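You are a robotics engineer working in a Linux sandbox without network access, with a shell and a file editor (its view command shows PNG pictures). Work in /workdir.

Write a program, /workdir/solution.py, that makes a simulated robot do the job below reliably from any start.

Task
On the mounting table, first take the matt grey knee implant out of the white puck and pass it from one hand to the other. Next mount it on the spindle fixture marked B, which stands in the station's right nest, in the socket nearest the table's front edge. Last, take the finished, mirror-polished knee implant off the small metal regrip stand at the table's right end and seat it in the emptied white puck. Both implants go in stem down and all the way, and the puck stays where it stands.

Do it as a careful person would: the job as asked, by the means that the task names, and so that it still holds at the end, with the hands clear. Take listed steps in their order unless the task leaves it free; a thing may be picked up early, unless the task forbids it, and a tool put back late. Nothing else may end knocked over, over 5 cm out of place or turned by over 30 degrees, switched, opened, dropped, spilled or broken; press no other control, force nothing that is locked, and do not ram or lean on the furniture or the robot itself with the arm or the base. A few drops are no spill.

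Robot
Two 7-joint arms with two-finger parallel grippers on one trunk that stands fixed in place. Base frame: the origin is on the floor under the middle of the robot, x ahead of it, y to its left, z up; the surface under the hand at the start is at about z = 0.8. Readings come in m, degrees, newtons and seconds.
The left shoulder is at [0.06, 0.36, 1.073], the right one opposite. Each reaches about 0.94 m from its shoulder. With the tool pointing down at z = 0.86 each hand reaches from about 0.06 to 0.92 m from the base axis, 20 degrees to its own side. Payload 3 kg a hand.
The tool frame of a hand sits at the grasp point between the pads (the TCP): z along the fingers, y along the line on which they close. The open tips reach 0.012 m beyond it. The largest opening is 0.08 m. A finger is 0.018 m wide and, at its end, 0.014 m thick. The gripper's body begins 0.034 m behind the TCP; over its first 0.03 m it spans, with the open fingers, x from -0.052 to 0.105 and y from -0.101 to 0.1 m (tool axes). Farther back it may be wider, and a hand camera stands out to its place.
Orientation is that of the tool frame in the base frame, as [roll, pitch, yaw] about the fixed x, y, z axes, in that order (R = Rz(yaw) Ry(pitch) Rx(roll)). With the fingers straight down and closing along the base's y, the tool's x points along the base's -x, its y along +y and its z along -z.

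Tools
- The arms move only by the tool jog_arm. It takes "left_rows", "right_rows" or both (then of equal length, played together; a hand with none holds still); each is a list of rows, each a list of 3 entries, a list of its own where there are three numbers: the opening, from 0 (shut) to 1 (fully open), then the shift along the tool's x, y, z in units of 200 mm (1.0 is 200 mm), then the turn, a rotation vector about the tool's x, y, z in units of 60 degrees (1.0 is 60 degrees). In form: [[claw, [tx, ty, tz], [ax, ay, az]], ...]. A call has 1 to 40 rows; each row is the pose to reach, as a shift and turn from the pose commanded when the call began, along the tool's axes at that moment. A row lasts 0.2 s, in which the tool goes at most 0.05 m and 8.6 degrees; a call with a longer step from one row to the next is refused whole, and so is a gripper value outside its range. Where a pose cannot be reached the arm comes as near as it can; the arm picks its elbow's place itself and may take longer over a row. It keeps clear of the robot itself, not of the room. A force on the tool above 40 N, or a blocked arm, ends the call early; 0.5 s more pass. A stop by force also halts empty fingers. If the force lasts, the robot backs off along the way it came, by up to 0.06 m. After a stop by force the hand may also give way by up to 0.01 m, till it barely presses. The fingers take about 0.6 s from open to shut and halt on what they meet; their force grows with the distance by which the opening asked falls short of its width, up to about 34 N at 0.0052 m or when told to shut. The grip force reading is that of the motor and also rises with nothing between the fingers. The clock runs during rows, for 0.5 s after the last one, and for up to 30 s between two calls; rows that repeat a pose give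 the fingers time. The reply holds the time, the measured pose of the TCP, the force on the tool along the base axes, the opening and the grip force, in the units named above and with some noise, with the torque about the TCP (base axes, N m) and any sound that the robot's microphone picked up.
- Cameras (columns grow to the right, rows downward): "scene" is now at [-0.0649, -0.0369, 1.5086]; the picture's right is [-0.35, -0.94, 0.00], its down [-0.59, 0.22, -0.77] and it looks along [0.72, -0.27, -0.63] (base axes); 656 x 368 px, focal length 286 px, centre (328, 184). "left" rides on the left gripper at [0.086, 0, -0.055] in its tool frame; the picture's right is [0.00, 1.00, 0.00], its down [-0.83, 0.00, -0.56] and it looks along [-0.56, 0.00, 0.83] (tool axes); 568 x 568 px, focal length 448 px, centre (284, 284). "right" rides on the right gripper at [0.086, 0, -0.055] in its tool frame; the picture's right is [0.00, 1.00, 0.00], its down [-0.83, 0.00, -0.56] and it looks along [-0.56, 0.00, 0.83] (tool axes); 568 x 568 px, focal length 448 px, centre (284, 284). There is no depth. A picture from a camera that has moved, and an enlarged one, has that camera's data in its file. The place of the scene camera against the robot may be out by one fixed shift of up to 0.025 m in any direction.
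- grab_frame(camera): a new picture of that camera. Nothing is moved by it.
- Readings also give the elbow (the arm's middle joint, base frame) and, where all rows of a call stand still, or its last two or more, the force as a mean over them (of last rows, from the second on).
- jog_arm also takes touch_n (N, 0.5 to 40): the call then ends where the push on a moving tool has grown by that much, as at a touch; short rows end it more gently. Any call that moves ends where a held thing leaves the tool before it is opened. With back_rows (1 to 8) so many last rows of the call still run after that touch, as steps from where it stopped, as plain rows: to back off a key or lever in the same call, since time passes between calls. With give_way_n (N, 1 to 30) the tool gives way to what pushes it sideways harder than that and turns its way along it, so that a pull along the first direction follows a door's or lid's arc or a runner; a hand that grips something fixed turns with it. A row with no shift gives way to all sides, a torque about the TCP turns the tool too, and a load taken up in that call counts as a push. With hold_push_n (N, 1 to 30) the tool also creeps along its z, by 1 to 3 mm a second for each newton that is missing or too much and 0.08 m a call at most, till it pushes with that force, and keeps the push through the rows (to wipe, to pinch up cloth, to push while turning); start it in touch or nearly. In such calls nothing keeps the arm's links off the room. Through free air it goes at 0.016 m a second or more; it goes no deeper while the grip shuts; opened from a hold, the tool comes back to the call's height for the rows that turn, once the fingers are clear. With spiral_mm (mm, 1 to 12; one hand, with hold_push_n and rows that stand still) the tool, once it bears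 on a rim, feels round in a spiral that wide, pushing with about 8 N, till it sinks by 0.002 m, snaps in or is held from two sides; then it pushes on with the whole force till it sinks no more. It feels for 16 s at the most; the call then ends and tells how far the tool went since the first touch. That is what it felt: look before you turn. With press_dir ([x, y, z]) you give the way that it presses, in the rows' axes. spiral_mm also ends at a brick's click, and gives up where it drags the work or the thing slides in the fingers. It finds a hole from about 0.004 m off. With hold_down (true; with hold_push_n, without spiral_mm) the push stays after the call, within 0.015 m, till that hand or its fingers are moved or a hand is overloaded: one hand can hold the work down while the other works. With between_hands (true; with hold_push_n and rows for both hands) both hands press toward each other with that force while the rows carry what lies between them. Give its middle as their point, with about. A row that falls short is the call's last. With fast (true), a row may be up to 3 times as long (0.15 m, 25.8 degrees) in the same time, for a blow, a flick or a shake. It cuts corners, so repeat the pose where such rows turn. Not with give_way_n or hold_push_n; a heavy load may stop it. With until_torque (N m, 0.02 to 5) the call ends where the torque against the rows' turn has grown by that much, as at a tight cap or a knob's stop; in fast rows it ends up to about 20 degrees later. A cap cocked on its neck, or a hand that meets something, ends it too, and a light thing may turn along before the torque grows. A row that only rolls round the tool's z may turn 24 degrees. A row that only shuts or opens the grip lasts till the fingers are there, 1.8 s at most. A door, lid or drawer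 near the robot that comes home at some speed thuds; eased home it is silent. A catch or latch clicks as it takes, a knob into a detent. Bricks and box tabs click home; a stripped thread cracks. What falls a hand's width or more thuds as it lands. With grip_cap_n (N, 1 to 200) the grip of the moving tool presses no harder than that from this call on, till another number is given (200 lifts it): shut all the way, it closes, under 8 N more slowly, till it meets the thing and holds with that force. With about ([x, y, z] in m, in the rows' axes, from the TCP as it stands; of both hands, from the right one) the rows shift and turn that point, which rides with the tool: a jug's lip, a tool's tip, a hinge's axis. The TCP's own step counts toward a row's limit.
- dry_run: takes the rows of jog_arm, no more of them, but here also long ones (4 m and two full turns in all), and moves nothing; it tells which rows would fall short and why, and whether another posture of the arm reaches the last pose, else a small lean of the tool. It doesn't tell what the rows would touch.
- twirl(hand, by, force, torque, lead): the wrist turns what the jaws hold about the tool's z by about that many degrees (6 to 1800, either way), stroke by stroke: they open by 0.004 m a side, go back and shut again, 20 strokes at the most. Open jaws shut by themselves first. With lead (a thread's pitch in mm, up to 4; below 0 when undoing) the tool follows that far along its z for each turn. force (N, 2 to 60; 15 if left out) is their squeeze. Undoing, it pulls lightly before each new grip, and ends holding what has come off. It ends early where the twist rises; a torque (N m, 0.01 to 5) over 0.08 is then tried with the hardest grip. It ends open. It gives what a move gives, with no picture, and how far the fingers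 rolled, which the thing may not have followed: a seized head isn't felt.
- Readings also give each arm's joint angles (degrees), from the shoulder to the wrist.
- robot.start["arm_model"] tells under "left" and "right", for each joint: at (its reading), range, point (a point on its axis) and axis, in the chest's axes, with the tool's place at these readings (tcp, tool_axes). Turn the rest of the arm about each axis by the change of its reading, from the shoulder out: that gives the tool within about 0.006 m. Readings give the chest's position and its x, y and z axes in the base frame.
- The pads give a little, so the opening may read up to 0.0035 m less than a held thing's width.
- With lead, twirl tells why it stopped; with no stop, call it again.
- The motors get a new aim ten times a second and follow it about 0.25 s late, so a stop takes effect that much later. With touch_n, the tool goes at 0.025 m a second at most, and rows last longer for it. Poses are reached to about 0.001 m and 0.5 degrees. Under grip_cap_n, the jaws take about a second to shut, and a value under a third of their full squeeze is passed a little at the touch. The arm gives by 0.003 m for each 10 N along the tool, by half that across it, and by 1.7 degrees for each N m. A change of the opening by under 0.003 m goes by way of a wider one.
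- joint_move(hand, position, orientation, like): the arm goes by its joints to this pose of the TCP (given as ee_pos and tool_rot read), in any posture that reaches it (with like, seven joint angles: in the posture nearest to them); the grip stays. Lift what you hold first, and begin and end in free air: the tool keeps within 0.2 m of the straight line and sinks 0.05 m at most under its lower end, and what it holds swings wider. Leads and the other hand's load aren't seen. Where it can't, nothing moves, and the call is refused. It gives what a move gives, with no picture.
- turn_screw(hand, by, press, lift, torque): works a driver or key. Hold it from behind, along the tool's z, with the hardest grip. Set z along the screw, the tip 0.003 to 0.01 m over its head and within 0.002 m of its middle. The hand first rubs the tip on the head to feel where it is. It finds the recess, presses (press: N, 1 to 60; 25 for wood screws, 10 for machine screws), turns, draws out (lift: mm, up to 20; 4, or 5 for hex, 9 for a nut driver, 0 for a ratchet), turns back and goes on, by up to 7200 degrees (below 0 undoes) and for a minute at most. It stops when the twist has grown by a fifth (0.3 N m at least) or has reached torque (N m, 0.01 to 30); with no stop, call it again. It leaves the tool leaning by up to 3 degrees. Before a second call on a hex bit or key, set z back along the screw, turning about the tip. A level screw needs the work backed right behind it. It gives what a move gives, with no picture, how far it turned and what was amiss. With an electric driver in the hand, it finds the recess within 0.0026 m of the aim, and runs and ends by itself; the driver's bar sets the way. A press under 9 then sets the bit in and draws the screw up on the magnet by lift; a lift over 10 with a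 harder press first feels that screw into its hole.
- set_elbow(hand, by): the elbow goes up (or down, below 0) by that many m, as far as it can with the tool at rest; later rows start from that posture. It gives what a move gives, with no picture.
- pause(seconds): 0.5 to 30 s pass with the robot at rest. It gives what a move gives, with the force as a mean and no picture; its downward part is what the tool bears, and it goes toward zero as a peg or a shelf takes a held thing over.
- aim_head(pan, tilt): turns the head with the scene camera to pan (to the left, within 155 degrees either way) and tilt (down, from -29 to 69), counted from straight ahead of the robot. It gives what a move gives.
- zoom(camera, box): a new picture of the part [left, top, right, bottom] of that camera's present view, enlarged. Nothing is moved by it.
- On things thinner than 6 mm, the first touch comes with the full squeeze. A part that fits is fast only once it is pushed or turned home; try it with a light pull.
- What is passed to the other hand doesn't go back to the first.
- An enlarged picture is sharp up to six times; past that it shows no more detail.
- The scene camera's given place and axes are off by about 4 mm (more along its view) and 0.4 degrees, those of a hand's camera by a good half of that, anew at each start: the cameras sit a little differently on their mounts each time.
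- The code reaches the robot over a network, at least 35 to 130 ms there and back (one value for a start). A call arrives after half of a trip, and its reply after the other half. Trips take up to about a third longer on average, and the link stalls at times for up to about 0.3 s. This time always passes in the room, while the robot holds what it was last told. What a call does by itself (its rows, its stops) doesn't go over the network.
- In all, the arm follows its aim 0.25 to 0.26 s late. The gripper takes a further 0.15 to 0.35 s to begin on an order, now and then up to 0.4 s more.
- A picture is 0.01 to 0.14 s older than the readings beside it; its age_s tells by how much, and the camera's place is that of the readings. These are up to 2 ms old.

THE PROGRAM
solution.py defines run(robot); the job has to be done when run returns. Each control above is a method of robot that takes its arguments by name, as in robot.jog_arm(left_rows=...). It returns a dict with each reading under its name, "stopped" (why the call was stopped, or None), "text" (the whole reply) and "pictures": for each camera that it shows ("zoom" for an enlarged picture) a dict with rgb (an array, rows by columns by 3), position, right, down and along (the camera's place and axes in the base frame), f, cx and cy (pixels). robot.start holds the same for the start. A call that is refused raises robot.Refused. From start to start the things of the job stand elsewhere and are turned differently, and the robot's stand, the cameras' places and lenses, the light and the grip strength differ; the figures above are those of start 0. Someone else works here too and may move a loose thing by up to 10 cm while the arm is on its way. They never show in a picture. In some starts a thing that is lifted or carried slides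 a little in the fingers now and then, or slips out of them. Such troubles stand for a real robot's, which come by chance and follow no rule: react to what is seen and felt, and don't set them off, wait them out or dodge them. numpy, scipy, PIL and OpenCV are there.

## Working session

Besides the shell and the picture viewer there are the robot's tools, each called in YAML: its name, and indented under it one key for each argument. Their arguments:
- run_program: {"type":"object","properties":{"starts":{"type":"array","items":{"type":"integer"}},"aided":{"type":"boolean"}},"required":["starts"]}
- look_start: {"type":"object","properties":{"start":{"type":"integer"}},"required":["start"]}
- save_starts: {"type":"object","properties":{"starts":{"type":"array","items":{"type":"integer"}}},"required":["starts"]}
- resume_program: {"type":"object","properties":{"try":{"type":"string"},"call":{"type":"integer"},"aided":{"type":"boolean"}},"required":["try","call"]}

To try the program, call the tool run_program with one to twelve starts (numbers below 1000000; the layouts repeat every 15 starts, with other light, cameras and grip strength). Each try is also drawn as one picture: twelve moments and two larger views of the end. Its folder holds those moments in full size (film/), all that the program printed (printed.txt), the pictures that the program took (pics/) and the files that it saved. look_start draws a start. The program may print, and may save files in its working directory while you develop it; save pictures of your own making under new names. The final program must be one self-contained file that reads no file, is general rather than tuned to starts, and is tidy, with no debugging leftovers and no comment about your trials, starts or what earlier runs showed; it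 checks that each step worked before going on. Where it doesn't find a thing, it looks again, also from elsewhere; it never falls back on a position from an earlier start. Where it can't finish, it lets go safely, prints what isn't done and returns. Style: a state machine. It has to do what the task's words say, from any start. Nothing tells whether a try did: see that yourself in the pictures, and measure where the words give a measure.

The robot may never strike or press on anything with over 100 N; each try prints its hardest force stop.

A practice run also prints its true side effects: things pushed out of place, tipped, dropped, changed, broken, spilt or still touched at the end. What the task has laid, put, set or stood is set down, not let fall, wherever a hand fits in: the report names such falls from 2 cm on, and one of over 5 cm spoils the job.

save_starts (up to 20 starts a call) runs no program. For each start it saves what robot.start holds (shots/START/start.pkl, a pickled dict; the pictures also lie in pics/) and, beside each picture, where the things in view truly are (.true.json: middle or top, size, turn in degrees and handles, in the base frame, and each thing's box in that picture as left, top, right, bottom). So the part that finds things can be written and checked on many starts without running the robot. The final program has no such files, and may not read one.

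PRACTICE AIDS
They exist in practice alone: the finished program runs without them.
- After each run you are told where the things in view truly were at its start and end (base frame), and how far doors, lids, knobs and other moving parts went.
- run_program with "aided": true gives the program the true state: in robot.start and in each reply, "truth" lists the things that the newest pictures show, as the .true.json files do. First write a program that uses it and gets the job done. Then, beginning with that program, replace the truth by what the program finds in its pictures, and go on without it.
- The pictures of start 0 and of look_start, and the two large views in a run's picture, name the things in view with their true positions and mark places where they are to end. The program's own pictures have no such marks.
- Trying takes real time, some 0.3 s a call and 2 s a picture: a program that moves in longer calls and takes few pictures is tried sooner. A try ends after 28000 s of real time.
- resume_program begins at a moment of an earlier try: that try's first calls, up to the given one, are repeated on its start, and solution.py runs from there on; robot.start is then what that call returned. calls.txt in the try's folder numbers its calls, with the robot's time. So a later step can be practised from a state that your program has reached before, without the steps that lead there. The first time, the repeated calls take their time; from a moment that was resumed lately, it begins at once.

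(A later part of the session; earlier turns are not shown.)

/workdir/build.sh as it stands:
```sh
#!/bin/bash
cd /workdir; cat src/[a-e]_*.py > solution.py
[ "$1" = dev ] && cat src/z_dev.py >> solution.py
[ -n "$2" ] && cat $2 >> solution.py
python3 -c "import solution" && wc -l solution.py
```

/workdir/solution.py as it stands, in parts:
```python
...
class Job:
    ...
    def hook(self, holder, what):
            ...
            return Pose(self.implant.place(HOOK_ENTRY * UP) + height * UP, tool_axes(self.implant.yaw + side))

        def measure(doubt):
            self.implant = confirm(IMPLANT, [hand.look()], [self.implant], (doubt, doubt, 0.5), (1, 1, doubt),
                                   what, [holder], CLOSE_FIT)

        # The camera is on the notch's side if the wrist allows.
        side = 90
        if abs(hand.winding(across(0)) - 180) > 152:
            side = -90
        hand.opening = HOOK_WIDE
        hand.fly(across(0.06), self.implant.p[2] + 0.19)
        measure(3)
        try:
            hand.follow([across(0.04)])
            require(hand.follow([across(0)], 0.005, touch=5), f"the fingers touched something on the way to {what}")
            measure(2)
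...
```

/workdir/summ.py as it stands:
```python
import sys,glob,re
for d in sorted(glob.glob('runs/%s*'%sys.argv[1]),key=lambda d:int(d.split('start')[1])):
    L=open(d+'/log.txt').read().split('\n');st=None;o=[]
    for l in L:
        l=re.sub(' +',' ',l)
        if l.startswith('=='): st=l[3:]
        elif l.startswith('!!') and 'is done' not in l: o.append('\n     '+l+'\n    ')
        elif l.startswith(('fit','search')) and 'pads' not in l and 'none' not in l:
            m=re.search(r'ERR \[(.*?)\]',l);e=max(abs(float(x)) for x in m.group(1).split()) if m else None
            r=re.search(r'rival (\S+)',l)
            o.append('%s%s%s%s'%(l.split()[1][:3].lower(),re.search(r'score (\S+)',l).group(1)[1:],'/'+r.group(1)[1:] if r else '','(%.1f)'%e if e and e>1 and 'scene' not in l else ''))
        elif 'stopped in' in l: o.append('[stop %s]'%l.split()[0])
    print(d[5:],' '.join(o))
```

View /workdir/tmp/a.png

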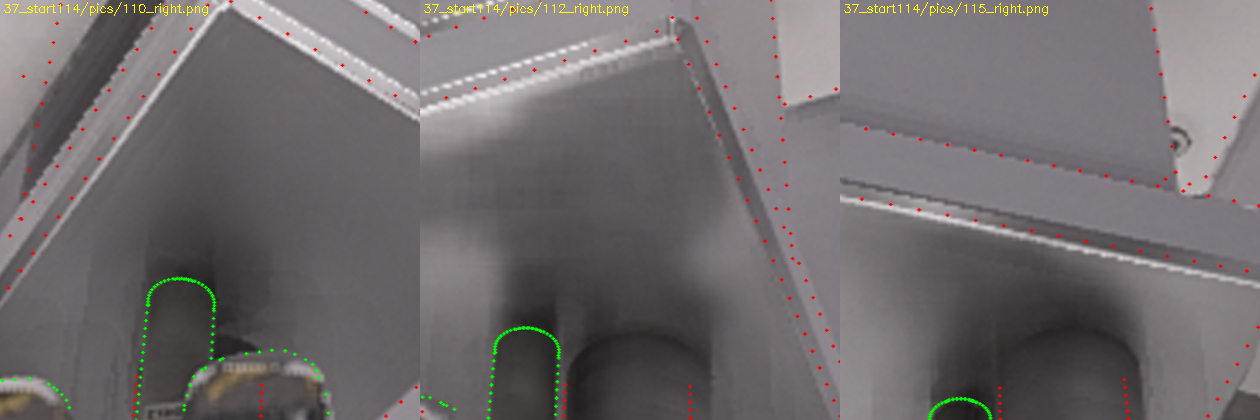

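```bash
cd /workdir && for d in runs/037*; do echo "${d:5} $(awk '/^== /{s=$2} /^fit IMPLANT/ && (s~/^lift/||s=="hand_over"||s=="bring_matt"||s=="bring_polished"||s~/^check/||s=="straighten"){match($0,/lean [0-9.]+/);l=substr($0,RSTART+5,RLENGTH-5);match($0,/moved \[[^]]*\]/);m=substr($0,RSTART+7,RLENGTH-8);n=split(m,a," ");printf "%s z%s l%s | ", substr(s,1,1) substr(s,index(s,"_")+1,1), a[3], l}' $d/log.txt)"; done | cut -c1-200
./build.sh dev && sed -i 's/if abs(hand.winding(across(0)) - 180) > 152:/if abs((hand.winding(across(0)) + 180) % 360 - 180) < 160 and self.stand is not None:/' solution.py && grep -n "self.stand is not None" solution.py
```

```text
037_start1023 lm z0. l0.7 | ho z-0.2 l0.7 | bm z2.2 l0.7 | cm z0.2 l5.0 | ss z-0.3 l0.2 | lp z-0.2 l0.7 | bp z0.2 l0.3 | cp z-0.4 l1.5 | 
037_start112 lm z-0.2 l0.2 | ho z-0. l0.4 | bm z0.4 l0.9 | cm z-0.1 l3.6 | ss z-0.3 l0.6 | lp z-0.3 l1.0 | bp z-0.2 l0.5 | cp z-0.6 l0.3 | 
037_start113 lm z-0.3 l0.5 | ho z0.1 l0.7 | bm z1.9 l2.3 | cm z-0.3 l0.2 | lp z-0.4 l0.8 | bp z0.4 l0.4 | cp z0.2 l0.5 | 
037_start114 lm z0.4 l0.9 | ho z-0.4 l0.5 | bm z-2. l5.5 | cm z0.4 l5.4 | ss z-0.1 l0.1 | lp z-0.1 l0.4 | bp z-0.2 l0.7 | cp z-0.7 l0.7 | 
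037_start215 lm z0.1 l0.5 | ho z0.1 l0.6 | bm z0.7 l0.5 | cm z0.5 l4.7 | ss z-0.3 l0.3 | lp z0.3 l1.0 | bp z0.2 l0.4 | cp z-0.8 l0.3 | 
037_start316 lm z0.2 l0.6 | ho z0. l0.7 | bm z0.4 l0.0 | cm z0.3 l4.1 | ss z-0.8 l0.7 | lp z-0.3 l0.8 | bp z0.3 l0.4 | cp z-0.5 l0.6 | 
037_start417 lm z0.2 l0.3 | ho z-0.3 l0.2 | bm z1.9 l2.4 | cm z-0.2 l4.7 | ss z-1.2 l0.1 | lp z-0. l0.7 | bp z0.3 l0.5 | cp z0.2 l0.7 | 
037_start518 lm z-0. l0.8 | ho z-0.4 l0.4 | bm z2.5 l0.2 | cm z0.5 l4.4 | ss z-0.1 l0.2 | lp z-0.4 l0.8 | bp z0. l0.4 | cp z-0.8 l0.6 | 
037_start619 lm z0. l0.7 | ho z0.1 l0.4 | bm z-2. l6.1 | cm z0.2 l5.9 | ss z-0.3 l0.9 | lp z-0.1 l0.8 | bp z-0.1 l0.5 | cp z-0.6 l0.8 | 
037_start720 lm z0.1 l0.4 | ho z0.3 l0.6 | bm z-1. l4.5 | cm z-0.8 l2.8 | ss z-0.1 l0.1 | lp z-0.1 l0.9 | bp z0.5 l0.3 | cp z0. l0.8 | 
037_start821 lm z0.2 l0.5 | ho z-0.4 l0.6 | bm z2.7 l0.2 | cm z0.7 l5.4 | ss z-0.1 l0.5 | lp z0.1 l0.6 | bp z-0.1 l0.2 | cp z-0.7 l2.4 | 
037_start922 lm z0. l0.5 | ho z0.7 l0.6 | bm z1.5 l0.5 | cm z0.1 l4.1 | ss z-0. l0.0 | lp z0.4 l1.0 | bp z0.1 l0.3 | cp z0.1 l1.0 | 
1141 solution.py
779:        if abs((hand.winding(across(0)) + 180) % 360 - 180) < 160 and self.stand is not None:
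```

run_program:
  starts: [9,8]
  aided: true

```text
start 9: the program ran to its end; ended at 238 s after 106 calls; force stops 0; side effects: none; picture: runs/038_start9/film.png
truly, at the start (base frame, m): matt knee implant middle [0.411, -0.3, 0.859], turned -90.0 degrees; fixture B socket 1 top [0.745, -0.01, 1.03], turned -110.0 degrees; polished knee implant middle [0.578, -0.666, 1.029], turned 133.0 degrees; white puck socket top [0.411, -0.3, 0.82], turned -90.0 degrees
truly, at the end (base frame, m): matt knee implant middle [0.746, -0.01, 1.069], turned -99.0 degrees; fixture B socket 1 top [0.745, -0.01, 1.03], turned -110.0 degrees; polished knee implant middle [0.411, -0.301, 0.859], turned -150.0 degrees; white puck socket top [0.411, -0.3, 0.82], turned -90.0 degrees; catch tray middle [0.576, -0.02, 0.807], turned -90.0 degrees; right turning nest middle [0.8, -0.01, 0.959], turned to 0.0 degrees (shut 0.0, open 360.0); spindle fixture middle [0.8, -0.01, 1.19], turned -90.0 degrees; left turning nest middle [0.8, 0.31, 0.959], turned to 0.0 degrees (shut 0.0, open 360.0); spindle fixture middle [0.8, 0.31, 1.19], turned -90.0 degrees; middle table drawer middle [0.52, 0.257, 0.665], slid to 0.0 (shut 0.0, open 0.38)
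truly, parts that move: right turning nest turns from 0 (shut) to 360 (open) degrees: -0 at the start, -0 to -0 on the way, 0 at the end; left turning nest turns from 0 (shut) to 360 (open) degrees: 0 at the start, 0 to 0 on the way, 0 at the end; middle table drawer slides from 0 (shut) to 380 (open) mm: 0 at the start, 0 to 0 on the way, 0 at the end; right table drawer slides from 0 (shut) to 380 (open) mm: 0 at the start, 0 to 0 on the way, 0 at the end
The job is done.

start 8: the program ran to its end; ended at 220 s after 98 calls; force stops 0; side effects: none; picture: runs/038_start8/film.png
truly, at the start (base frame, m): matt knee implant middle [0.428, -0.35, 0.859], turned -90.0 degrees; fixture B socket 1 top [0.745, -0.06, 1.03], turned -110.0 degrees; polished knee implant middle [0.595, -0.7, 1.029], turned -30.0 degrees; white puck socket top [0.428, -0.35, 0.82], turned -90.0 degrees; spindle fixture middle [0.8, -0.06, 1.19], turned -90.0 degrees
truly, at the end (base frame, m): matt knee implant middle [0.745, -0.06, 1.069], turned -104.0 degrees; fixture B socket 1 top [0.745, -0.06, 1.03], turned -110.0 degrees; polished knee implant middle [0.428, -0.35, 0.859], turned -150.0 degrees; white puck socket top [0.428, -0.35, 0.82], turned -90.0 degrees; catch tray middle [0.593, -0.07, 0.807], turned -90.0 degrees; right turning nest middle [0.8, -0.06, 0.959], turned to 0.0 degrees (shut 0.0, open 360.0); spindle fixture middle [0.8, -0.06, 1.19], turned -90.0 degrees; left turning nest middle [0.8, 0.26, 0.959], turned to 0.0 degrees (shut 0.0, open 360.0); spindle fixture middle [0.8, 0.26, 1.19], turned -90.0 degrees; middle table drawer middle [0.52, 0.207, 0.665], slid to 0.0 (shut 0.0, open 0.38)
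truly, parts that move: right turning nest turns from 0 (shut) to 360 (open) degrees: -0 at the start, -0 to -0 on the way, 0 at the end; left turning nest turns from 0 (shut) to 360 (open) degrees: 0 at the start, 0 to 0 on the way, 0 at the end; middle table drawer slides from 0 (shut) to 380 (open) mm: 0 at the start, 0 to 0 on the way, 0 at the end; right table drawer slides from 0 (shut) to 380 (open) mm: 0 at the start, 0 to 0 on the way, 0 at the end
The job is done.
```

```bash
cd /workdir && python3 summ.py 038; for d in runs/038*; do sed -n '/== hook_polished/,/== insert_pol/p' $d/log.txt | sed 's/  */ /g' | cut -c1-130 | grep -v "^fit" | head -20; done
```

```text
038_start8 sta.43/.35 fix.49/.19 ful.52/.38 puc.51/.10 imp.61/.41 imp.67 imp.62 imp.63 imp.64 imp.53 soc.43 imp.51 soc.42 [stop 49] imp.54 soc.43 imp.51 soc.48 imp.52 soc.43 sta.48/.18 sta.41/.16 imp.50/.33 imp.58 imp.56 imp.58 imp.63(1.2) puc.69/.20 imp.63 puc.62(1.1) [stop 86] imp.61 puc.65(1.1) [stop 90] imp.62 puc.69 puc.63/.15 imp.59
038_start9 sta.47/.36 fix.47/.14 ful.53/.38 puc.50/.10 imp.66/.50 imp.68 imp.57 imp.60 imp.63 imp.50 soc.45 imp.50 soc.44 [stop 51] imp.52 soc.46 imp.47 soc.44 imp.45 soc.44 [stop 65] imp.47 soc.44 sta.50/.18 sta.37/.14 imp.48/.37 imp.61 imp.66 imp.60 imp.61 puc.64/.18 imp.59 puc.63 [stop 98] imp.60(1.1) puc.66 puc.60/.12 imp.55
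== hook_polished
 71 t153 jog right 25 [0.5945, -0.7005, 1.1087] g74.0 F [0.5, 0.0, 0.5] q [-16, 14, -18, 95, 5, 71, -96] 
 73 t155 jog right 3 [0.5955, -0.7009, 1.0876] g74.0 F [0.0, -0.1, -0.2] q [-16, 15, -18, 97, 5, 69, -96] 
 74 t158 jog right 11 [0.5944, -0.7001, 1.0466] g74.0 F [0.0, 0.2, 0.4] q [-17, 16, -18, 101, 6, 63, -96] 
 76 t161 jog right 1 [0.5944, -0.7001, 1.0467] g48.0 F [0.1, 0.2, -0.6] q [-17, 16, -18, 101, 6, 63, -96] 
 77 t162 jog right 6 [0.594, -0.6999, 1.0554] g47.7 F [0.2, -0.2, -2.6] q [-17, 16, -18, 101, 5, 64, -96] 
 78 t164 jog right 1 [0.5941, -0.7003, 1.0562] g46.0 F [-1.1, 0.1, -0.3] q [-17, 16, -18, 100, 5, 64, -96] 
== lift_polished
 79 t167 jog right 8 [0.5946, -0.6999, 1.108] g46.0 F [0.0, 0.0, -3.2] q [-17, 14, -18, 95, 5, 71, -96] 
== bring_polished
 81 t174 jog right 26 [0.429, -0.3482, 1.0528] g46.0 F [-0.5, -0.6, -3.1] q [-9, -31, 10, 151, 6, 60, 56] 
search PUCK ['082_right'] score 0.69 p [ 427. -350.4 819.2] yaw 0.0 lean 0.0 ERR [-1. -0.4 -0.8] yaw 0.0 tilt 0.0/0 rival 0.20 0.7
 83 t177 jog right 7 [0.4263, -0.3502, 0.9246] g46.0 F [0.2, 0.6, -3.6] q [-9, -16, 12, 161, 6, 36, 57] 
== insert_polished
== hook_polished
 81 t175 jog right 15 [0.5767, -0.6646, 1.1079] g73.8 F [0.3, -0.6, 0.9] q [-5, 9, -27, 103, 4, 69, 104] 
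 83 t176 jog right 3 [0.5783, -0.6654, 1.0892] g73.8 F [0.1, -1.2, 0.3] q [-6, 10, -27, 105, 4, 67, 103] 
 84 t179 jog right 11 [0.5786, -0.6671, 1.0484] g73.8 F [-0.4, 1.0, 0.0] q [-6, 12, -26, 108, 6, 61, 102] 
 86 t181 jog right 3 [0.578, -0.6658, 1.0483] g73.8 F [0.4, 0.3, 0.4] q [-6, 12, -26, 108, 6, 62, 102] 
 87 t183 jog right 1 [0.578, -0.6659, 1.0483] g48.9 F [-0.2, 0.4, 0.4] q [-6, 12, -26, 108, 6, 62, 102] 
 88 t186 jog right 6 [0.579, -0.6665, 1.0569] g52.5 F [0.5, -0.2, -2.9] q [-6, 11, -26, 107, 5, 63, 103] 
 89 t190 jog right 1 [0.5785, -0.6664, 1.0578] g45.5 F [-0.3, -0.1, -0.2] q [-6, 11, -26, 107, 5, 63, 103] 
== lift_polished
 90 t192 jog right 8 [0.5796, -0.6668, 1.1089] g45.5 F [0.4, 0.1, -3.2] q [-6, 9, -27, 102, 4, 70, 104] 
== bring_polished
 92 t198 jog right 19 [0.4079, -0.2995, 1.0521] g45.5 F [-0.3, 0.4, -3.1] q [20, -35, -10, 154, -6, 60, 74] 
search PUCK ['093_right'] score 0.64 p [ 411.5 -300. 819.6] yaw 0.0 lean 0.0 ERR [ 0.5 -0. -0.4] yaw 0.0 tilt 0.0/0 rival 0.18 0.8
 94 t202 jog right 7 [0.4102, -0.301, 0.9229] g45.5 F [0.2, 0.6, -2.8] q [19, -18, -11, 163, -4, 35, 72] 
== insert_polished
```

```bash
cd /workdir && cat build.sh && ./build.sh && wc solution.py && awk 'length>120' solution.py | head && python3 -m pyflakes solution.py 2>&1 | head; sed -n 1,260p solution.py
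```

```text
#!/bin/bash
cd /workdir; cat src/[a-e]_*.py > solution.py
[ "$1" = dev ] && cat src/z_dev.py >> solution.py
[ -n "$2" ] && cat $2 >> solution.py
python3 -c "import solution" && wc -l solution.py
1070 solution.py
 1070  5546 47029 solution.py
python3.13: No module named pyflakes
"""Mount the matt knee implant on fixture B and seat the polished one in the white puck.

The right hand hooks its pads under an implant's top plate, so that the implant hangs on
them. The left hand takes the matt implant over by its stem and mounts it from the front.
Things are found by laying the outlines of simple 3-D models over the pictures' edges.
Lengths are in metres and angles in degrees, in the base frame unless stated otherwise.
"""
from collections import Counter, namedtuple
from itertools import combinations, product

import cv2
import numpy as np
from scipy.spatial.transform import Rotation

MM = 0.001
UP = np.array([0.0, 0.0, 1.0])


# ------------------------------------------------------------------ geometry

def unit(v):
    v = np.asarray(v, float)
    return v / (np.linalg.norm(v, axis=-1, keepdims=True) + 1e-12)


def turn(vector):
    """Rotation matrix of a rotation vector given in degrees."""
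    return Rotation.from_rotvec(vector, degrees=True).as_matrix()


def turn_of(matrix):
    """Rotation vector, in degrees, of a rotation matrix."""
    return Rotation.from_matrix(matrix).as_rotvec(degrees=True)


def heading(azimuth, elevation=0.0):
    a, e = np.radians([azimuth, elevation])
    return np.array([np.cos(a) * np.cos(e), np.sin(a) * np.cos(e), np.sin(e)])


def azimuth_of(v):
    return float(np.degrees(np.arctan2(v[1], v[0])))


def wrap(angle):
    return (angle + 180.0) % 360.0 - 180.0


class Pose(namedtuple("Pose", "p R")):
    """A frame: its origin p and its axes, the columns of R."""

    def __matmul__(self, other):
        return Pose(self.p + self.R @ other.p, self.R @ other.R)

    def inverse(self):
        return Pose(-self.R.T @ self.p, self.R.T)

    def place(self, points):
        return np.asarray(points) @ self.R.T + self.p

    def local(self, points):
        return (np.asarray(points) - self.p) @ self.R

    def shifted(self, by):
        return Pose(self.p + by, self.R)

    @property
    def yaw(self):
        return azimuth_of(self.R[:, 0])

    @property
    def lean(self):
        return float(np.degrees(np.arccos(np.clip(self.R[2, 2], -1, 1))))


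def upright(p, yaw=0.0):
    return Pose(np.array(p, float), turn(UP * yaw))


def gap_between(a, b):
    """Distance and angle between two poses."""
    return np.linalg.norm(a.p - b.p), np.linalg.norm(turn_of(a.R.T @ b.R))


def tool_axes(azimuth, tilt=0.0):
    """Axes of a hand that comes from an azimuth, tilted from the vertical, camera outermost."""
    z, x = -heading(azimuth, 90 - tilt), heading(azimuth, -tilt)
    return np.column_stack([x, np.cross(z, x), z])


# ------------------------------------------------------------------ models
# A part gives its edges as seen from an eye (points and directions), and tells which
# points lie inside it, so that hidden edges can be left out.

class Turned:
    """An upright turned part: (radius, height) pairs in mm, from the bottom up."""

    def __init__(self, profile, rings=(), at=(0, 0), step=2.0):
        self.r, self.z = np.array(profile, float).T * MM
        self.at = np.array([*at, 0]) * MM
        self.sides = np.arange(self.z[0] + step * MM / 2, self.z[-1], step * MM)
        points, along = [np.zeros((0, 3))], [np.zeros((0, 3))]
        for r, z in rings:
            a = np.linspace(0, 2 * np.pi, max(16, int(2 * np.pi * r / step)), endpoint=False)
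            points.append(np.column_stack([r * np.cos(a), r * np.sin(a), z + 0 * a]) * MM)
            along.append(np.column_stack([-np.sin(a), np.cos(a), 0 * a]))
        self.rings = np.vstack(points), np.vstack(along)

    def edges(self, eye):
        eye = eye - self.at
        z = self.sides
        r = np.interp(z, self.z, self.r)
        slope = (np.interp(z + 1e-5, self.z, self.r) - r) / 1e-5
        cosine = (r + slope * (eye[2] - z)) / np.hypot(eye[0], eye[1])
        seen = np.abs(cosine) < 0.95
        points, along = [self.rings[0]], [self.rings[1]]
        for side in (-1, 1):
            a = np.arctan2(eye[1], eye[0]) + side * np.arccos(cosine[seen])
            out = np.column_stack([np.cos(a), np.sin(a), 0 * a])
            points.append(out * r[seen, None] + UP * z[seen, None])
            along.append(out * slope[seen, None] + UP)
        return np.vstack(points) + self.at, np.vstack(along)

    def holds(self, p):
        p = p - self.at
        limit = np.interp(p[..., 2], self.z, self.r, left=0, right=0)
        return np.hypot(p[..., 0], p[..., 1]) < limit - 0.2 * MM


class Wire:
    """Edges that are always in view: a line through corners given in mm."""

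    def __init__(self, corners, step=1.0):
        corners = np.array(corners, float)
        points, along = [], []
        for a, b in zip(corners, corners[1:]):
            count = max(1, round(np.linalg.norm(b - a) / step))
            points += [a + (b - a) * (i + 0.5) / count for i in range(count)]
            along += [b - a] * count
        self.line = np.array(points) * MM, np.array(along)

    def edges(self, eye):
        return self.line

    def holds(self, p):
        return np.zeros(p.shape[:-1], bool)


class Box:
    """A box between two corners given in mm."""

    def __init__(self, low, high, step=5.0):
        self.low, self.high = np.array([low, high]) * MM
        corners = list(product(*zip(low, high)))
        lines = [Wire(pair, step).line for pair in combinations(corners, 2) if np.sum(np.equal(*pair)) == 2]
        self.lines = tuple(map(np.vstack, zip(*lines)))

    def edges(self, eye):
        return self.lines

    def holds(self, p):
        return np.all((p > self.low + 0.2 * MM) & (p < self.high - 0.2 * MM), -1)


class Shell:
    """The implant's C-shaped shell: two mirrored bands swept round a level axis.

    The origin is the stem's tip, z runs up the stem and y points to the notch. Each row
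    gives, at an angle from the top, the band's inner and outer radius and the x of its
    inner and outer side. The crown is how far the outside falls short, against x. In mm.
    """

    AXIS = 48.7 * MM
    ROWS = np.array([
        [-121.6, 23.9, 26.6, -6.0, 15.4],
        [-117.2, 23.4, 28.4, -6.0, 19.6],
        [-110.5, 23.1, 28.4, -6.0, 24.8],
        [-100.0, 21.6, 28.7, -6.0, 28.3],
        [-85.0, 21.4, 28.7, -6.0, 30.2],
        [-68.0, 22.6, 28.7, -6.0, 30.2],
        [-57.0, 20.8, 28.8, -6.0, 30.2],
        [-45.0, 20.5, 28.8, -6.0, 30.2],
        [-34.0, 20.8, 28.8, -6.0, 30.2],
        [-24.0, 21.6, 28.9, -6.0, 30.2],
        [-12.0, 20.1, 29.0, -6.0, 30.2],
        [0.0, 19.8, 29.1, -6.0, 30.2],
        [13.0, 20.3, 28.9, -5.3, 30.2],
        [17.0, 20.9, 28.7, 3.9, 30.2],
        [24.0, 21.7, 28.5, 7.2, 30.1],
        [34.0, 20.6, 28.5, 8.4, 30.1],
        [45.0, 20.2, 28.4, 8.4, 30.1],
        [57.0, 20.6, 28.4, 8.4, 30.0],
        [68.0, 22.3, 28.4, 8.4, 29.9],
        [84.0, 21.2, 28.4, 8.6, 29.9],
        [94.6, 21.5, 28.0, 9.5, 28.7],
        [104.4, 22.4, 26.4, 13.2, 24.7],
    ])
    CROWN = np.array([[0, 3, 7, 11, 16, 22, 30], [1.6, 1.5, 0.95, 0.5, 0, -0.2, 0.5]]) * MM
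    SQUARENESS = 11.5, 3.2

    def __init__(self):
        knots = self.ROWS[:, 0]
        angle = np.interp(np.arange(3 * len(knots) - 2) / 3, np.arange(len(knots)), knots)[:, None]
        inner, outer, left, right = self.band(angle)
        over, under = np.cos(np.linspace(0, np.pi, 37)), np.linspace(-1, 1, 13)[1:-1]
        x = (left + right + (right - left) * np.r_[over, under]) / 2
        rise = np.r_[(1 - np.abs(over) ** self.SQUARENESS[0]) ** (1 / self.SQUARENESS[1]), 0 * under]
        r, a = inner + (outer - np.interp(np.abs(x), *self.CROWN) - inner) * rise, np.radians(angle)
        grid = np.stack([x, r * np.sin(a), self.AXIS + r * np.cos(a)], -1)
        normal = np.cross(np.gradient(grid, axis=0), np.roll(grid, -1, 1) - np.roll(grid, 1, 1))
        self.grids = [(grid * m, unit(normal) * m) for m in ([1, 1, 1], [-1, 1, 1])]

    def band(self, angle):
        return [np.interp(angle, self.ROWS[:, 0], column) * MM for column in self.ROWS.T[1:]]

    def edges(self, eye):
        points, along = [], []
        for grid, normal in self.grids:
            facing = np.sum(normal * unit(eye - grid), -1)
            for axis in (0, 1):
                next_grid, next_normal, next_facing = (np.roll(v, -1, axis) for v in (grid, normal, facing))
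                rim = facing * next_facing < 0
                rim[-1] &= axis == 1
                share = (facing[rim] / (facing[rim] - next_facing[rim]))[:, None]
                p = grid[rim] + share * (next_grid[rim] - grid[rim])
                points.append(p)
                along.append(np.cross(normal[rim] + share * (next_normal[rim] - normal[rim]), eye - p))
            for end in (grid[0], grid[-1]):
                points.append(end)
                along.append(np.roll(end, -1, 0) - np.roll(end, 1, 0))
        points, along = np.vstack(points), np.vstack(along)
        spread = np.unique(np.floor(points / (2 * MM)) @ [1, 1e2, 1e4], return_index=True)[1]
        return points[spread], along[spread]

    def holds(self, p):
        x, y, z = np.abs(p[..., 0]), p[..., 1], p[..., 2] - self.AXIS
        angle = np.degrees(np.arctan2(y, z))
        inner, outer, left, right = self.band(angle)
        across = np.abs(2 * x - left - right) / (right - left)
        rise = (np.hypot(y, z) - inner) / (outer - np.interp(x, *self.CROWN) - inner)
        within = (angle > self.ROWS[0, 0]) & (angle < self.ROWS[-1, 0]) & (rise > 0.04)
        return within & (across ** self.SQUARENESS[0] + np.abs(rise) ** self.SQUARENESS[1] < 0.93)


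class Model:
    """Parts that make up a thing; depth is how far one of them can lie behind another."""

    def __init__(self, parts, depth, middle):
        self.parts = parts
        self.steps = np.geomspace(1 * MM, depth, 30)[:, None]
        self.middle = UP * middle

    def holds(self, p):
        return np.any([part.holds(p) for part in self.parts], axis=0)

    def edges(self, pose, eye, screens=()):
        """Edges seen from the eye, in the model's frame. Screens: (model, pose) that may hide them."""
        eye = pose.local(eye)
        points, along = map(np.vstack, zip(*(part.edges(eye) for part in self.parts)))
        sight = unit(eye - points)[:, None]
```

```bash
cd /workdir && sed -n 260,660p solution.py
```

```text
        sight = unit(eye - points)[:, None]
        hidden = self.holds(points[:, None] + sight * self.steps).any(1)
        for model, place in screens:
            line = points[:, None] + sight * np.arange(1, 60)[:, None] * 2.5 * MM
            hidden |= model.holds(place.local(pose.place(line))).any(1)
        return points[~hidden], unit(along[~hidden])


def pads(gap):
    """The outline of the two pads as the hand's own camera sees it, in the tool frame."""
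    outline = np.array([
        (8.75, 8.1, -5.3), (8.75, 9.2, -5.2), (8.75, 9.2, 8.85), (8.0, 9.3, 10.4), (7.2, 0, 11.05),
        (5.4, 0, 12.15), (2.2, 0, 12.4), (1.7, 0, 10.4), (-2.6, 0, 12.5), (-7.0, 0, 11.55),
        (-8.75, 0, 6.05), (-5.5, 0, 1.7), (-8.75, 0, 1.35), (-8.75, 0, -4.95), (-8.75, 8.2, -5.2),
        (8.75, 8.1, -5.3)]) + [0, gap / MM / 2, 0]
    return Model([Wire(outline), Wire(outline * [1, -1, 1])], 0.01, 0)


# The origin of an implant is its stem's tip, that of a holder the floor of its socket.
SOCKET_DEPTH = 26 * MM
TIP = (4.5, 0), (6, 1.5)
IMPLANT = Model([Shell(), Turned([*TIP, (6, 58), (9, 69)]), Turned(TIP, rings=TIP, step=0.8)], 0.07, 0.055)
PUCK = Model([Turned([(46, -20), (46, -1.5), (44.5, 0), (16, 0.1), (16, 25), (15, 26)],
                     rings=[(46, -18.5), (46, -1.5), (15.3, 25.8), (7.8, 26)])], 0.09, 0.01)
FULL_PUCK = Model(PUCK.parts + IMPLANT.parts, 0.09, 0.03)
STAND = Model([Box((-74, -41, -19), (31, 36, 0)), Box((-72, -36, -175), (15, 31, -19), 8),
               Box((-120, -82, -190), (80, 77, -175), 8), Turned([(12, 0), (12, 26)])], 0.25, -0.05)

# A fixture's origin is on its spindle, level with the floors of its three sockets.
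SOCKETS = np.array([55 * MM * heading(a) for a in (180, 60, -60)])
TUBE = [(12, -30), (12, -2), (12.5, -1.9), (12.5, 24.8), (11.5, 25.8)], [(12.5, -2), (12, 25.6), (7.4, 25.8)]
SOCKET = Model([Turned(*TUBE)], 0.04, 0.01)
FIXTURE = Model([Turned(*TUBE, at=at[:2] / MM) for at in SOCKETS] + [Turned([(14, -10), (14, 90)], step=4)],
                0.12, 0.01)

# The station has two nests with a spindle each; its origin is that of the right one's fixture.
STATION = Model([Turned([(81, -115), (81, -31), (14, -30.9), (14, 150), (41, 150.1), (41, 255)],
                        rings=[(81, -31), (41, 150)], at=(0, y), step=8) for y in (0, 320)], 0.2, 0.05)

# The fingers round a stem, in the tool frame; they only serve to hide what is behind them.
FINGERS = Model([Box((-9, 5.8, -6), (9, 20, 12)), Box((-9, -20, -6), (9, -5.8, 12)),
                 Box((-10, 14, -34), (10, 28, -6)), Box((-10, -28, -34), (10, -14, -6))], 0.05, 0)


# ------------------------------------------------------------------ vision

Fit = namedtuple("Fit", "pose score")


class View:
    """A picture, the pose of its camera (axes: right, down, along) and its edges."""

    def __init__(self, picture, offset=(0, 0, 0)):
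        axes = np.column_stack([picture[k] for k in ("right", "down", "along")])
        axes = Rotation.from_matrix(axes).as_matrix()
        self.camera = Pose(np.array(picture["position"]) + axes @ offset, axes)
        self.f = picture["f"]
        self.centre = np.array([picture["cx"], picture["cy"]]) - 0.5
        grey = np.sqrt(np.asarray(picture["rgb"], np.float32).mean(2) + 8)
        self.size = np.array(grey.shape[::-1])
        smooth = cv2.GaussianBlur(grey, (0, 0), 0.9)
        gx, gy = (cv2.Scharr(smooth, cv2.CV_32F, *d) / 32 for d in ((1, 0), (0, 1)))
        steep = np.hypot(gx, gy) + 1e-9
        gx, gy = gx / steep, gy / steep
        u, v = np.meshgrid(*(np.arange(n, dtype=np.float32) for n in self.size))
        ahead, behind = (cv2.remap(steep, u + s * gx, v + s * gy, cv2.INTER_LINEAR) for s in (1, -1))
        faint = 0.04 + 1.5 * np.percentile(steep, 30)
        weight = (steep >= ahead) * (steep > behind) * steep ** 2 / (steep ** 2 + faint ** 2)
        # Directions are kept with doubled angles: an edge counts whichever side is the brighter.
        self.edges = np.dstack([weight * (gx * gx - gy * gy), weight * 2 * gx * gy]).astype(np.float32)
        self.fields = {}

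    def field(self, blur):
        """The edges, spread over some pixels; 1 on a clean edge."""
        level = round(2 * np.log2(max(blur, 1.0)))
        if level not in self.fields:
            blur = 2 ** (level / 2)
            field = cv2.GaussianBlur(self.edges, (0, 0), blur) * np.float32(2.5 * blur)
            self.fields[level] = field / (1 + np.sum(field ** 2, 2, keepdims=True) ** 2 / 2) ** 0.25
        return self.fields[level]

    def project(self, points):
        p = self.camera.local(points)
        return self.centre + self.f * p[..., :2] / np.maximum(p[..., 2:], 0.01)

    def shows(self, points, margin=0):
        uv = self.project(points)
        return np.all((uv > margin) & (uv < self.size - 1 - margin), -1)

    def share_of(self, model, pose):
        """How much of a model's outline lies within the picture."""
        return self.shows(pose.place(model.edges(pose, self.camera.p)[0])).mean()

    def agreement(self, points, along, blur):
        """How well edges (candidates x points x 3) lie on the picture's; blur is in metres."""
        middle = points[len(points) // 2]
        du, dv = unit(self.project(middle + along * MM) - self.project(middle)).T
        distance = np.linalg.norm(middle.mean(0) - self.camera.p)
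        found = cv2.remap(self.field(blur * self.f / distance), self.project(points).astype(np.float32),
                          None, cv2.INTER_LINEAR)
        return found.reshape(len(points), -1) @ np.column_stack([dv * dv - du * du, -2 * du * dv]).ravel()


def scan(model, views, middle, reach, step, yaws=(0,), keep=6):
    """The best upright places of a model on a level grid round a middle."""
    tile = 0.3 * min(np.linalg.norm(view.camera.p - middle) for view in views)
    count = int(np.ceil(2 * reach / tile))
    ticks = np.array_split(np.arange(-reach, reach + step / 2, step), count)
    found = []
    for xs in ticks:
        for ys in ticks:
            shifts = np.stack(np.meshgrid(xs, ys, [0]), -1).reshape(-1, 3)
            centre = shifts.mean(0)
            for yaw in yaws:
                pose = upright(middle + centre, yaw)
                score = np.zeros(len(shifts))
                for view in views:
                    points, along = model.edges(pose, view.camera.p)
                    few = slice(None, None, 1 + len(points) // 120)
                    moved = pose.place(points[few]) + (shifts - centre)[:, None]
                    score += view.agreement(moved, along[few] @ pose.R.T, step / 2) / moved.shape[1]
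                found += [(score[i], middle + shifts[i], yaw) for i in np.argsort(-score)[:8]]
    best = []
    for _, p, yaw in sorted(found, key=lambda f: -f[0]):
        if not any(np.linalg.norm(p - b.p) < 3 * step and abs(wrap(yaw - b.yaw)) < 25 for b in best):
            best.append(upright(p, yaw))
        if len(best) == keep:
            break
    return best


def refine(model, views, pose, shift, spin, screens=(), blur=None, rounds=12):
    """Fit a model near a pose by sampling ever more narrowly.

    shift and spin are the expected errors along and about the model's own axes.
    """
    random = np.random.default_rng(0)
    prior = np.r_[shift, spin].astype(float)
    mean, spread = np.zeros(6), np.diag(prior ** 2)
    blur = blur or 0.5 * max(shift)

    def varied(changes):
        rotations = turn(changes[:, 3:])
        places = changes[:, :3] + model.middle - rotations @ model.middle
        return pose.place(places), pose.R @ rotations

    def rate(changes, outlines, width):
        places, rotations = varied(changes)
        total = np.zeros(len(changes))
        for view, points, along in outlines:
            moved = points @ rotations.transpose(0, 2, 1) + places[:, None]
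            total += view.agreement(moved, along, width) / max(len(points), 30)
        return total / len(views)

    for i in range(rounds):
        if i % 4 == 0:
            now = Pose(*(v[0] for v in varied(mean[None])))
            outlines = []
            for view in views:
                points, along = model.edges(now, view.camera.p, screens)
                seen = view.shows(now.place(points), 3)
                if seen.any():
                    outlines.append((view, points[seen], along[seen] @ now.R.T))
        changes = random.multivariate_normal(mean, spread, 150, method="eigh")
        stray = np.sum((changes / (prior + 1e-9)) ** 2, 1)
        best = changes[np.argsort(0.002 * stray - rate(changes, outlines, blur * 0.75 ** i))[:20]]
        spread = 0.35 * spread + 0.65 * (best - mean).T @ (best - mean) / len(best)
        mean = best.mean(0)
    return Fit(Pose(*(v[0] for v in varied(mean[None]))), float(rate(mean[None], outlines, 0)[0]))


def ranked(fits):
    return sorted(fits, key=lambda fit: -fit.score)


def search(model, views, middle, reach, step, yaws=(0,), rise=0.0, spin=0.0, screens=(), keep=6):
    """Fits of an upright model round a middle, the best first; rise is the doubt about its height."""
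    return ranked(refine(model, views, pose, (step, step, rise), (0, 0, spin), screens, step / 2)
                  for pose in scan(model, views, middle, reach, step, yaws, keep))


# ------------------------------------------------------------------ robot

class Trouble(Exception):
    """A step did not work."""


class Lost(Trouble):
    """A hand no longer holds its load."""


def require(condition, complaint):
    if not condition:
        raise Trouble(complaint)


class Rig:
    """The robot and its newest readings."""

    def __init__(self, robot):
        self.robot = robot
        self.readings = dict(robot.start)

    def call(self, control, **arguments):
        try:
            reply = getattr(self.robot, control)(**arguments)
        except self.robot.Refused as refusal:
            raise Trouble(f"{control} was refused: {refusal}") from None
        self.readings.update(reply)
        return reply

    def picture(self, camera):
        return self.call("grab_frame", camera=camera)["pictures"][camera]

    def look_round(self, pan, tilt):
        self.call("aim_head", pan=pan, tilt=tilt)
        return View(self.picture("scene"))


class Hand:
    """One arm with its gripper and camera."""

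    FULL_OPENING = 0.08
    SHOULDER = {"left": (0.06, 0.36, 1.073), "right": (0.06, -0.36, 1.073)}

    def __init__(self, rig, side):
        self.rig, self.side = rig, side
        self.opening = self.FULL_OPENING
        self.plain = View(rig.readings["pictures"][side])
        self.mount = self.pose.inverse() @ self.plain.camera
        self.offset = np.zeros(3)
        self.load = None

    def read(self, name):
        return self.rig.readings[f"{self.side}_{name}"]

    @property
    def pose(self):
        axes = Rotation.from_euler("xyz", self.read("tool_rot"), degrees=True).as_matrix()
        return Pose(np.array(self.read("ee_pos")), axes)

    @property
    def gap(self):
        return self.read("finger_gap")

    # Seeing

    def calibrate(self):
        """Find where the camera really sits, from its picture of the open pads."""
        view = View(self.rig.picture(self.side))
        fit = refine(pads(self.gap), [view], self.pose, [4 * MM] * 3, (0, 0, 0), rounds=16)
        require(fit.score > 0.4, f"the {self.side} camera does not show its pads clearly")
        self.offset = view.camera.R.T @ (self.pose.p - fit.pose.p)

    def look(self, target=None, size=None):
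        """A new view; with a target, an enlarged one that spans that size there."""
        if target is None:
            return View(self.rig.picture(self.side), self.offset)
        point = (self.pose @ self.mount).local(target)
        half = min(self.plain.f * size / point[2], self.plain.size.min()) / 2
        middle = np.clip(self.plain.centre + self.plain.f * point[:2] / point[2], half, self.plain.size - half)
        reply = self.rig.call("zoom", camera=self.side, box=np.r_[middle - half, middle + half].tolist())
        return View(reply["pictures"]["zoom"], self.offset)

    def viewpoint(self, target, azimuth, tilt, distance):
        """The pose in which the camera looks straight at a target."""
        axes = tool_axes(azimuth, tilt)
        return Pose(target - axes @ (self.mount.p + distance * self.mount.R[:, 2]), axes)

    # Moving

    def jog(self, poses, **options):
        here = self.pose.inverse()
        steps = [here @ pose for pose in poses]
        rows = [[self.opening / self.FULL_OPENING, (s.p / 0.2).tolist(), (turn_of(s.R) / 60).tolist()] for s in steps]
        return self.rig.call("jog_arm", **{f"{self.side}_rows": rows}, **options)["stopped"]

    def follow(self, way, step=0.04, touch=None):
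        """Go through some poses in straight lines. With a touch force: tell whether it got through."""
        poses, last = [], self.pose
        for goal in way:
            spin = turn_of(last.R.T @ goal.R)
            count = int(1 + max(np.linalg.norm(goal.p - last.p) / step, np.linalg.norm(spin) / 7))
            shares = np.arange(1, count + 1) / count
            poses += [Pose(last.p + t * (goal.p - last.p), last.R @ turn(t * spin)) for t in shares]
            last = goal
        for i in range(0, len(poses), 38):
            part = poses[i:i + 38]
            stopped = self.jog(part + part[-1:] * 2, **({"touch_n": touch} if touch else {}))
            if stopped and touch:
                return False
            require(not stopped, f"the {self.side} hand was stopped: {stopped}")
            distance, angle = gap_between(self.pose, part[-1])
            require(distance < 10 * MM and angle < 4, f"the {self.side} hand fell short of its aim")
        return True

    def centre(self, goal):
        """Take out what error a move has left."""
        for _ in range(3):
            miss = self.pose.p - goal.p
            if np.hypot(*miss[:2]) < 0.8 * MM and abs(miss[2]) < 1.5 * MM:
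                break
            self.follow([goal], 0.01)

    def shift(self, by, step=0.02, touch=None):
        return self.follow([self.pose.shifted(by)], step, touch)

    def bearing(self, pose):
        return azimuth_of(pose.p - self.SHOULDER[self.side])

    def winding(self, pose):
        """How far the wrist is wound in a pose: 0 to 360, with its stops some 16 from either end."""
        return (azimuth_of(pose.R[:, 1]) + 45 - self.bearing(pose)) % 360

    def fly(self, goal, height=0.0):
        """Go to a pose, not below a height on the way, turning the way that the wrist can go."""
        start = self.pose
        a, b = (pose.shifted(UP * max(0.0, height - pose.p[2])) for pose in (start, goal))
        sweep = self.winding(b) + self.bearing(b) - self.winding(a) - self.bearing(a)
        rest = turn_of(a.R.T @ turn(-sweep * UP) @ b.R)
        shares = np.linspace(0, 1, 2 + int(abs(sweep) / 90))
        over = [Pose(a.p + t * (b.p - a.p), turn(t * sweep * UP) @ a.R @ turn(t * rest)) for t in shares]
        self.follow(over + [goal])

    def repose(self, goal, joints):
        """Go to a pose by the joints, in the posture nearest to the given one."""
        angles = Rotation.from_matrix(goal.R).as_euler("xyz", degrees=True)
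        reply = self.rig.call("joint_move", hand=self.side, position=goal.p.tolist(),
                              orientation=angles.tolist(), like=list(joints))
        require(not reply["stopped"], f"the {self.side} arm was stopped: {reply['stopped']}")
        self.follow([goal])

    # Holding; the load is the held implant's pose in the tool frame.

    def grip(self, opening, force=None):
        self.opening = opening
        self.jog([self.pose], **({"grip_cap_n": force} if force else {}))

    def release(self):
        self.grip(self.FULL_OPENING)
        self.load = None

    @property
    def holding(self):
        return self.load is not None and self.gap > 5 * MM

    def held_poses(self, what):
        """Where the load should be, and where it would be had it swung between the pads."""
        if not self.holding:
            self.release()
            raise Lost(f"{what} has left the fingers")
        return [self.pose @ Pose(np.zeros(3), turn([0, angle, 0])) @ self.load for angle in (0, -14, 14, -28, 28)]

    def carrying(self, tip, azimuth, tilts):
        """The pose that holds the load upright, with its tip at a place, within a range of tilts."""
        stem = self.load.R[:, 2]
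        axes = tool_axes(azimuth, np.clip(np.degrees(np.arctan2(-stem[0], -stem[2])), *tilts))
        return Pose(tip - axes @ self.load.p, axes)


# ------------------------------------------------------------------ the job

# Where to search: the middle of a level square, at the height of the thing's origin, and its reach.
STATION_AREA = np.array([0.85, 0.0, 1.03]), 0.3
PUCK_AREA = np.array([0.55, -0.3, 0.82]), 0.3
STAND_AREA = np.array([0.65, -0.65, 0.99]), 0.25
HEAD_AIMS = (-15, 38), (-30, 42), (-2, 34), (-20, 30)
ALL_YAWS = range(0, 360, 15)

# The least share of a model's outline that has to show: for faint things, in general, and close up.
FAINT_FIT, GOOD_FIT, CLOSE_FIT = 0.24, 0.3, 0.38

PARKING = {"left": Pose(np.array([0.35, 0.42, 1.25]), tool_axes(180)),
           "right": Pose(np.array([0.42, -0.45, 1.3]), tool_axes(180))}
TRAVEL_HEIGHT = 1.18

# The hook: heights of the TCP over the stem's tip, the openings round the implant, and the squeeze.
HOOK_ENTRY, HOOK_HANG = 58 * MM, 63 * MM
HOOK_WIDE, HOOK_LOOSE, HOOK_FORCE = 74 * MM, 48 * MM, 6

# The stem grip: height of the TCP over the stem's tip and the hand's tilt.
STEM_HOLD, STEM_TILT = 27 * MM, 85

# Joint angles of the left arm with its hand level.
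LEVEL_POSTURE = 110, 45, -75, 118, -130, 25, -178


def confirm(model, views, guesses, shift, spin, what, screens=(), least=GOOD_FIT):
    """The exact pose of a thing that should be near one of some poses; shift is in mm.

    A fit far from the first guess counts only if it is clearly better than the near one.
    """
    near, *others = (refine(model, views, guess, np.multiply(shift, k * MM), np.multiply(spin, k), screens, rounds=16)
                     for guess, k in [(guesses[0], 0.35)] + [(guess, 1) for guess in guesses])
    far = ranked(others)[0]
    fit = far if far.score > near.score + 0.025 else near
    require(fit.score > least, f"{what} is not seen where it was expected")
    return fit.pose


def best_of(fits, what, least=GOOD_FIT):
```

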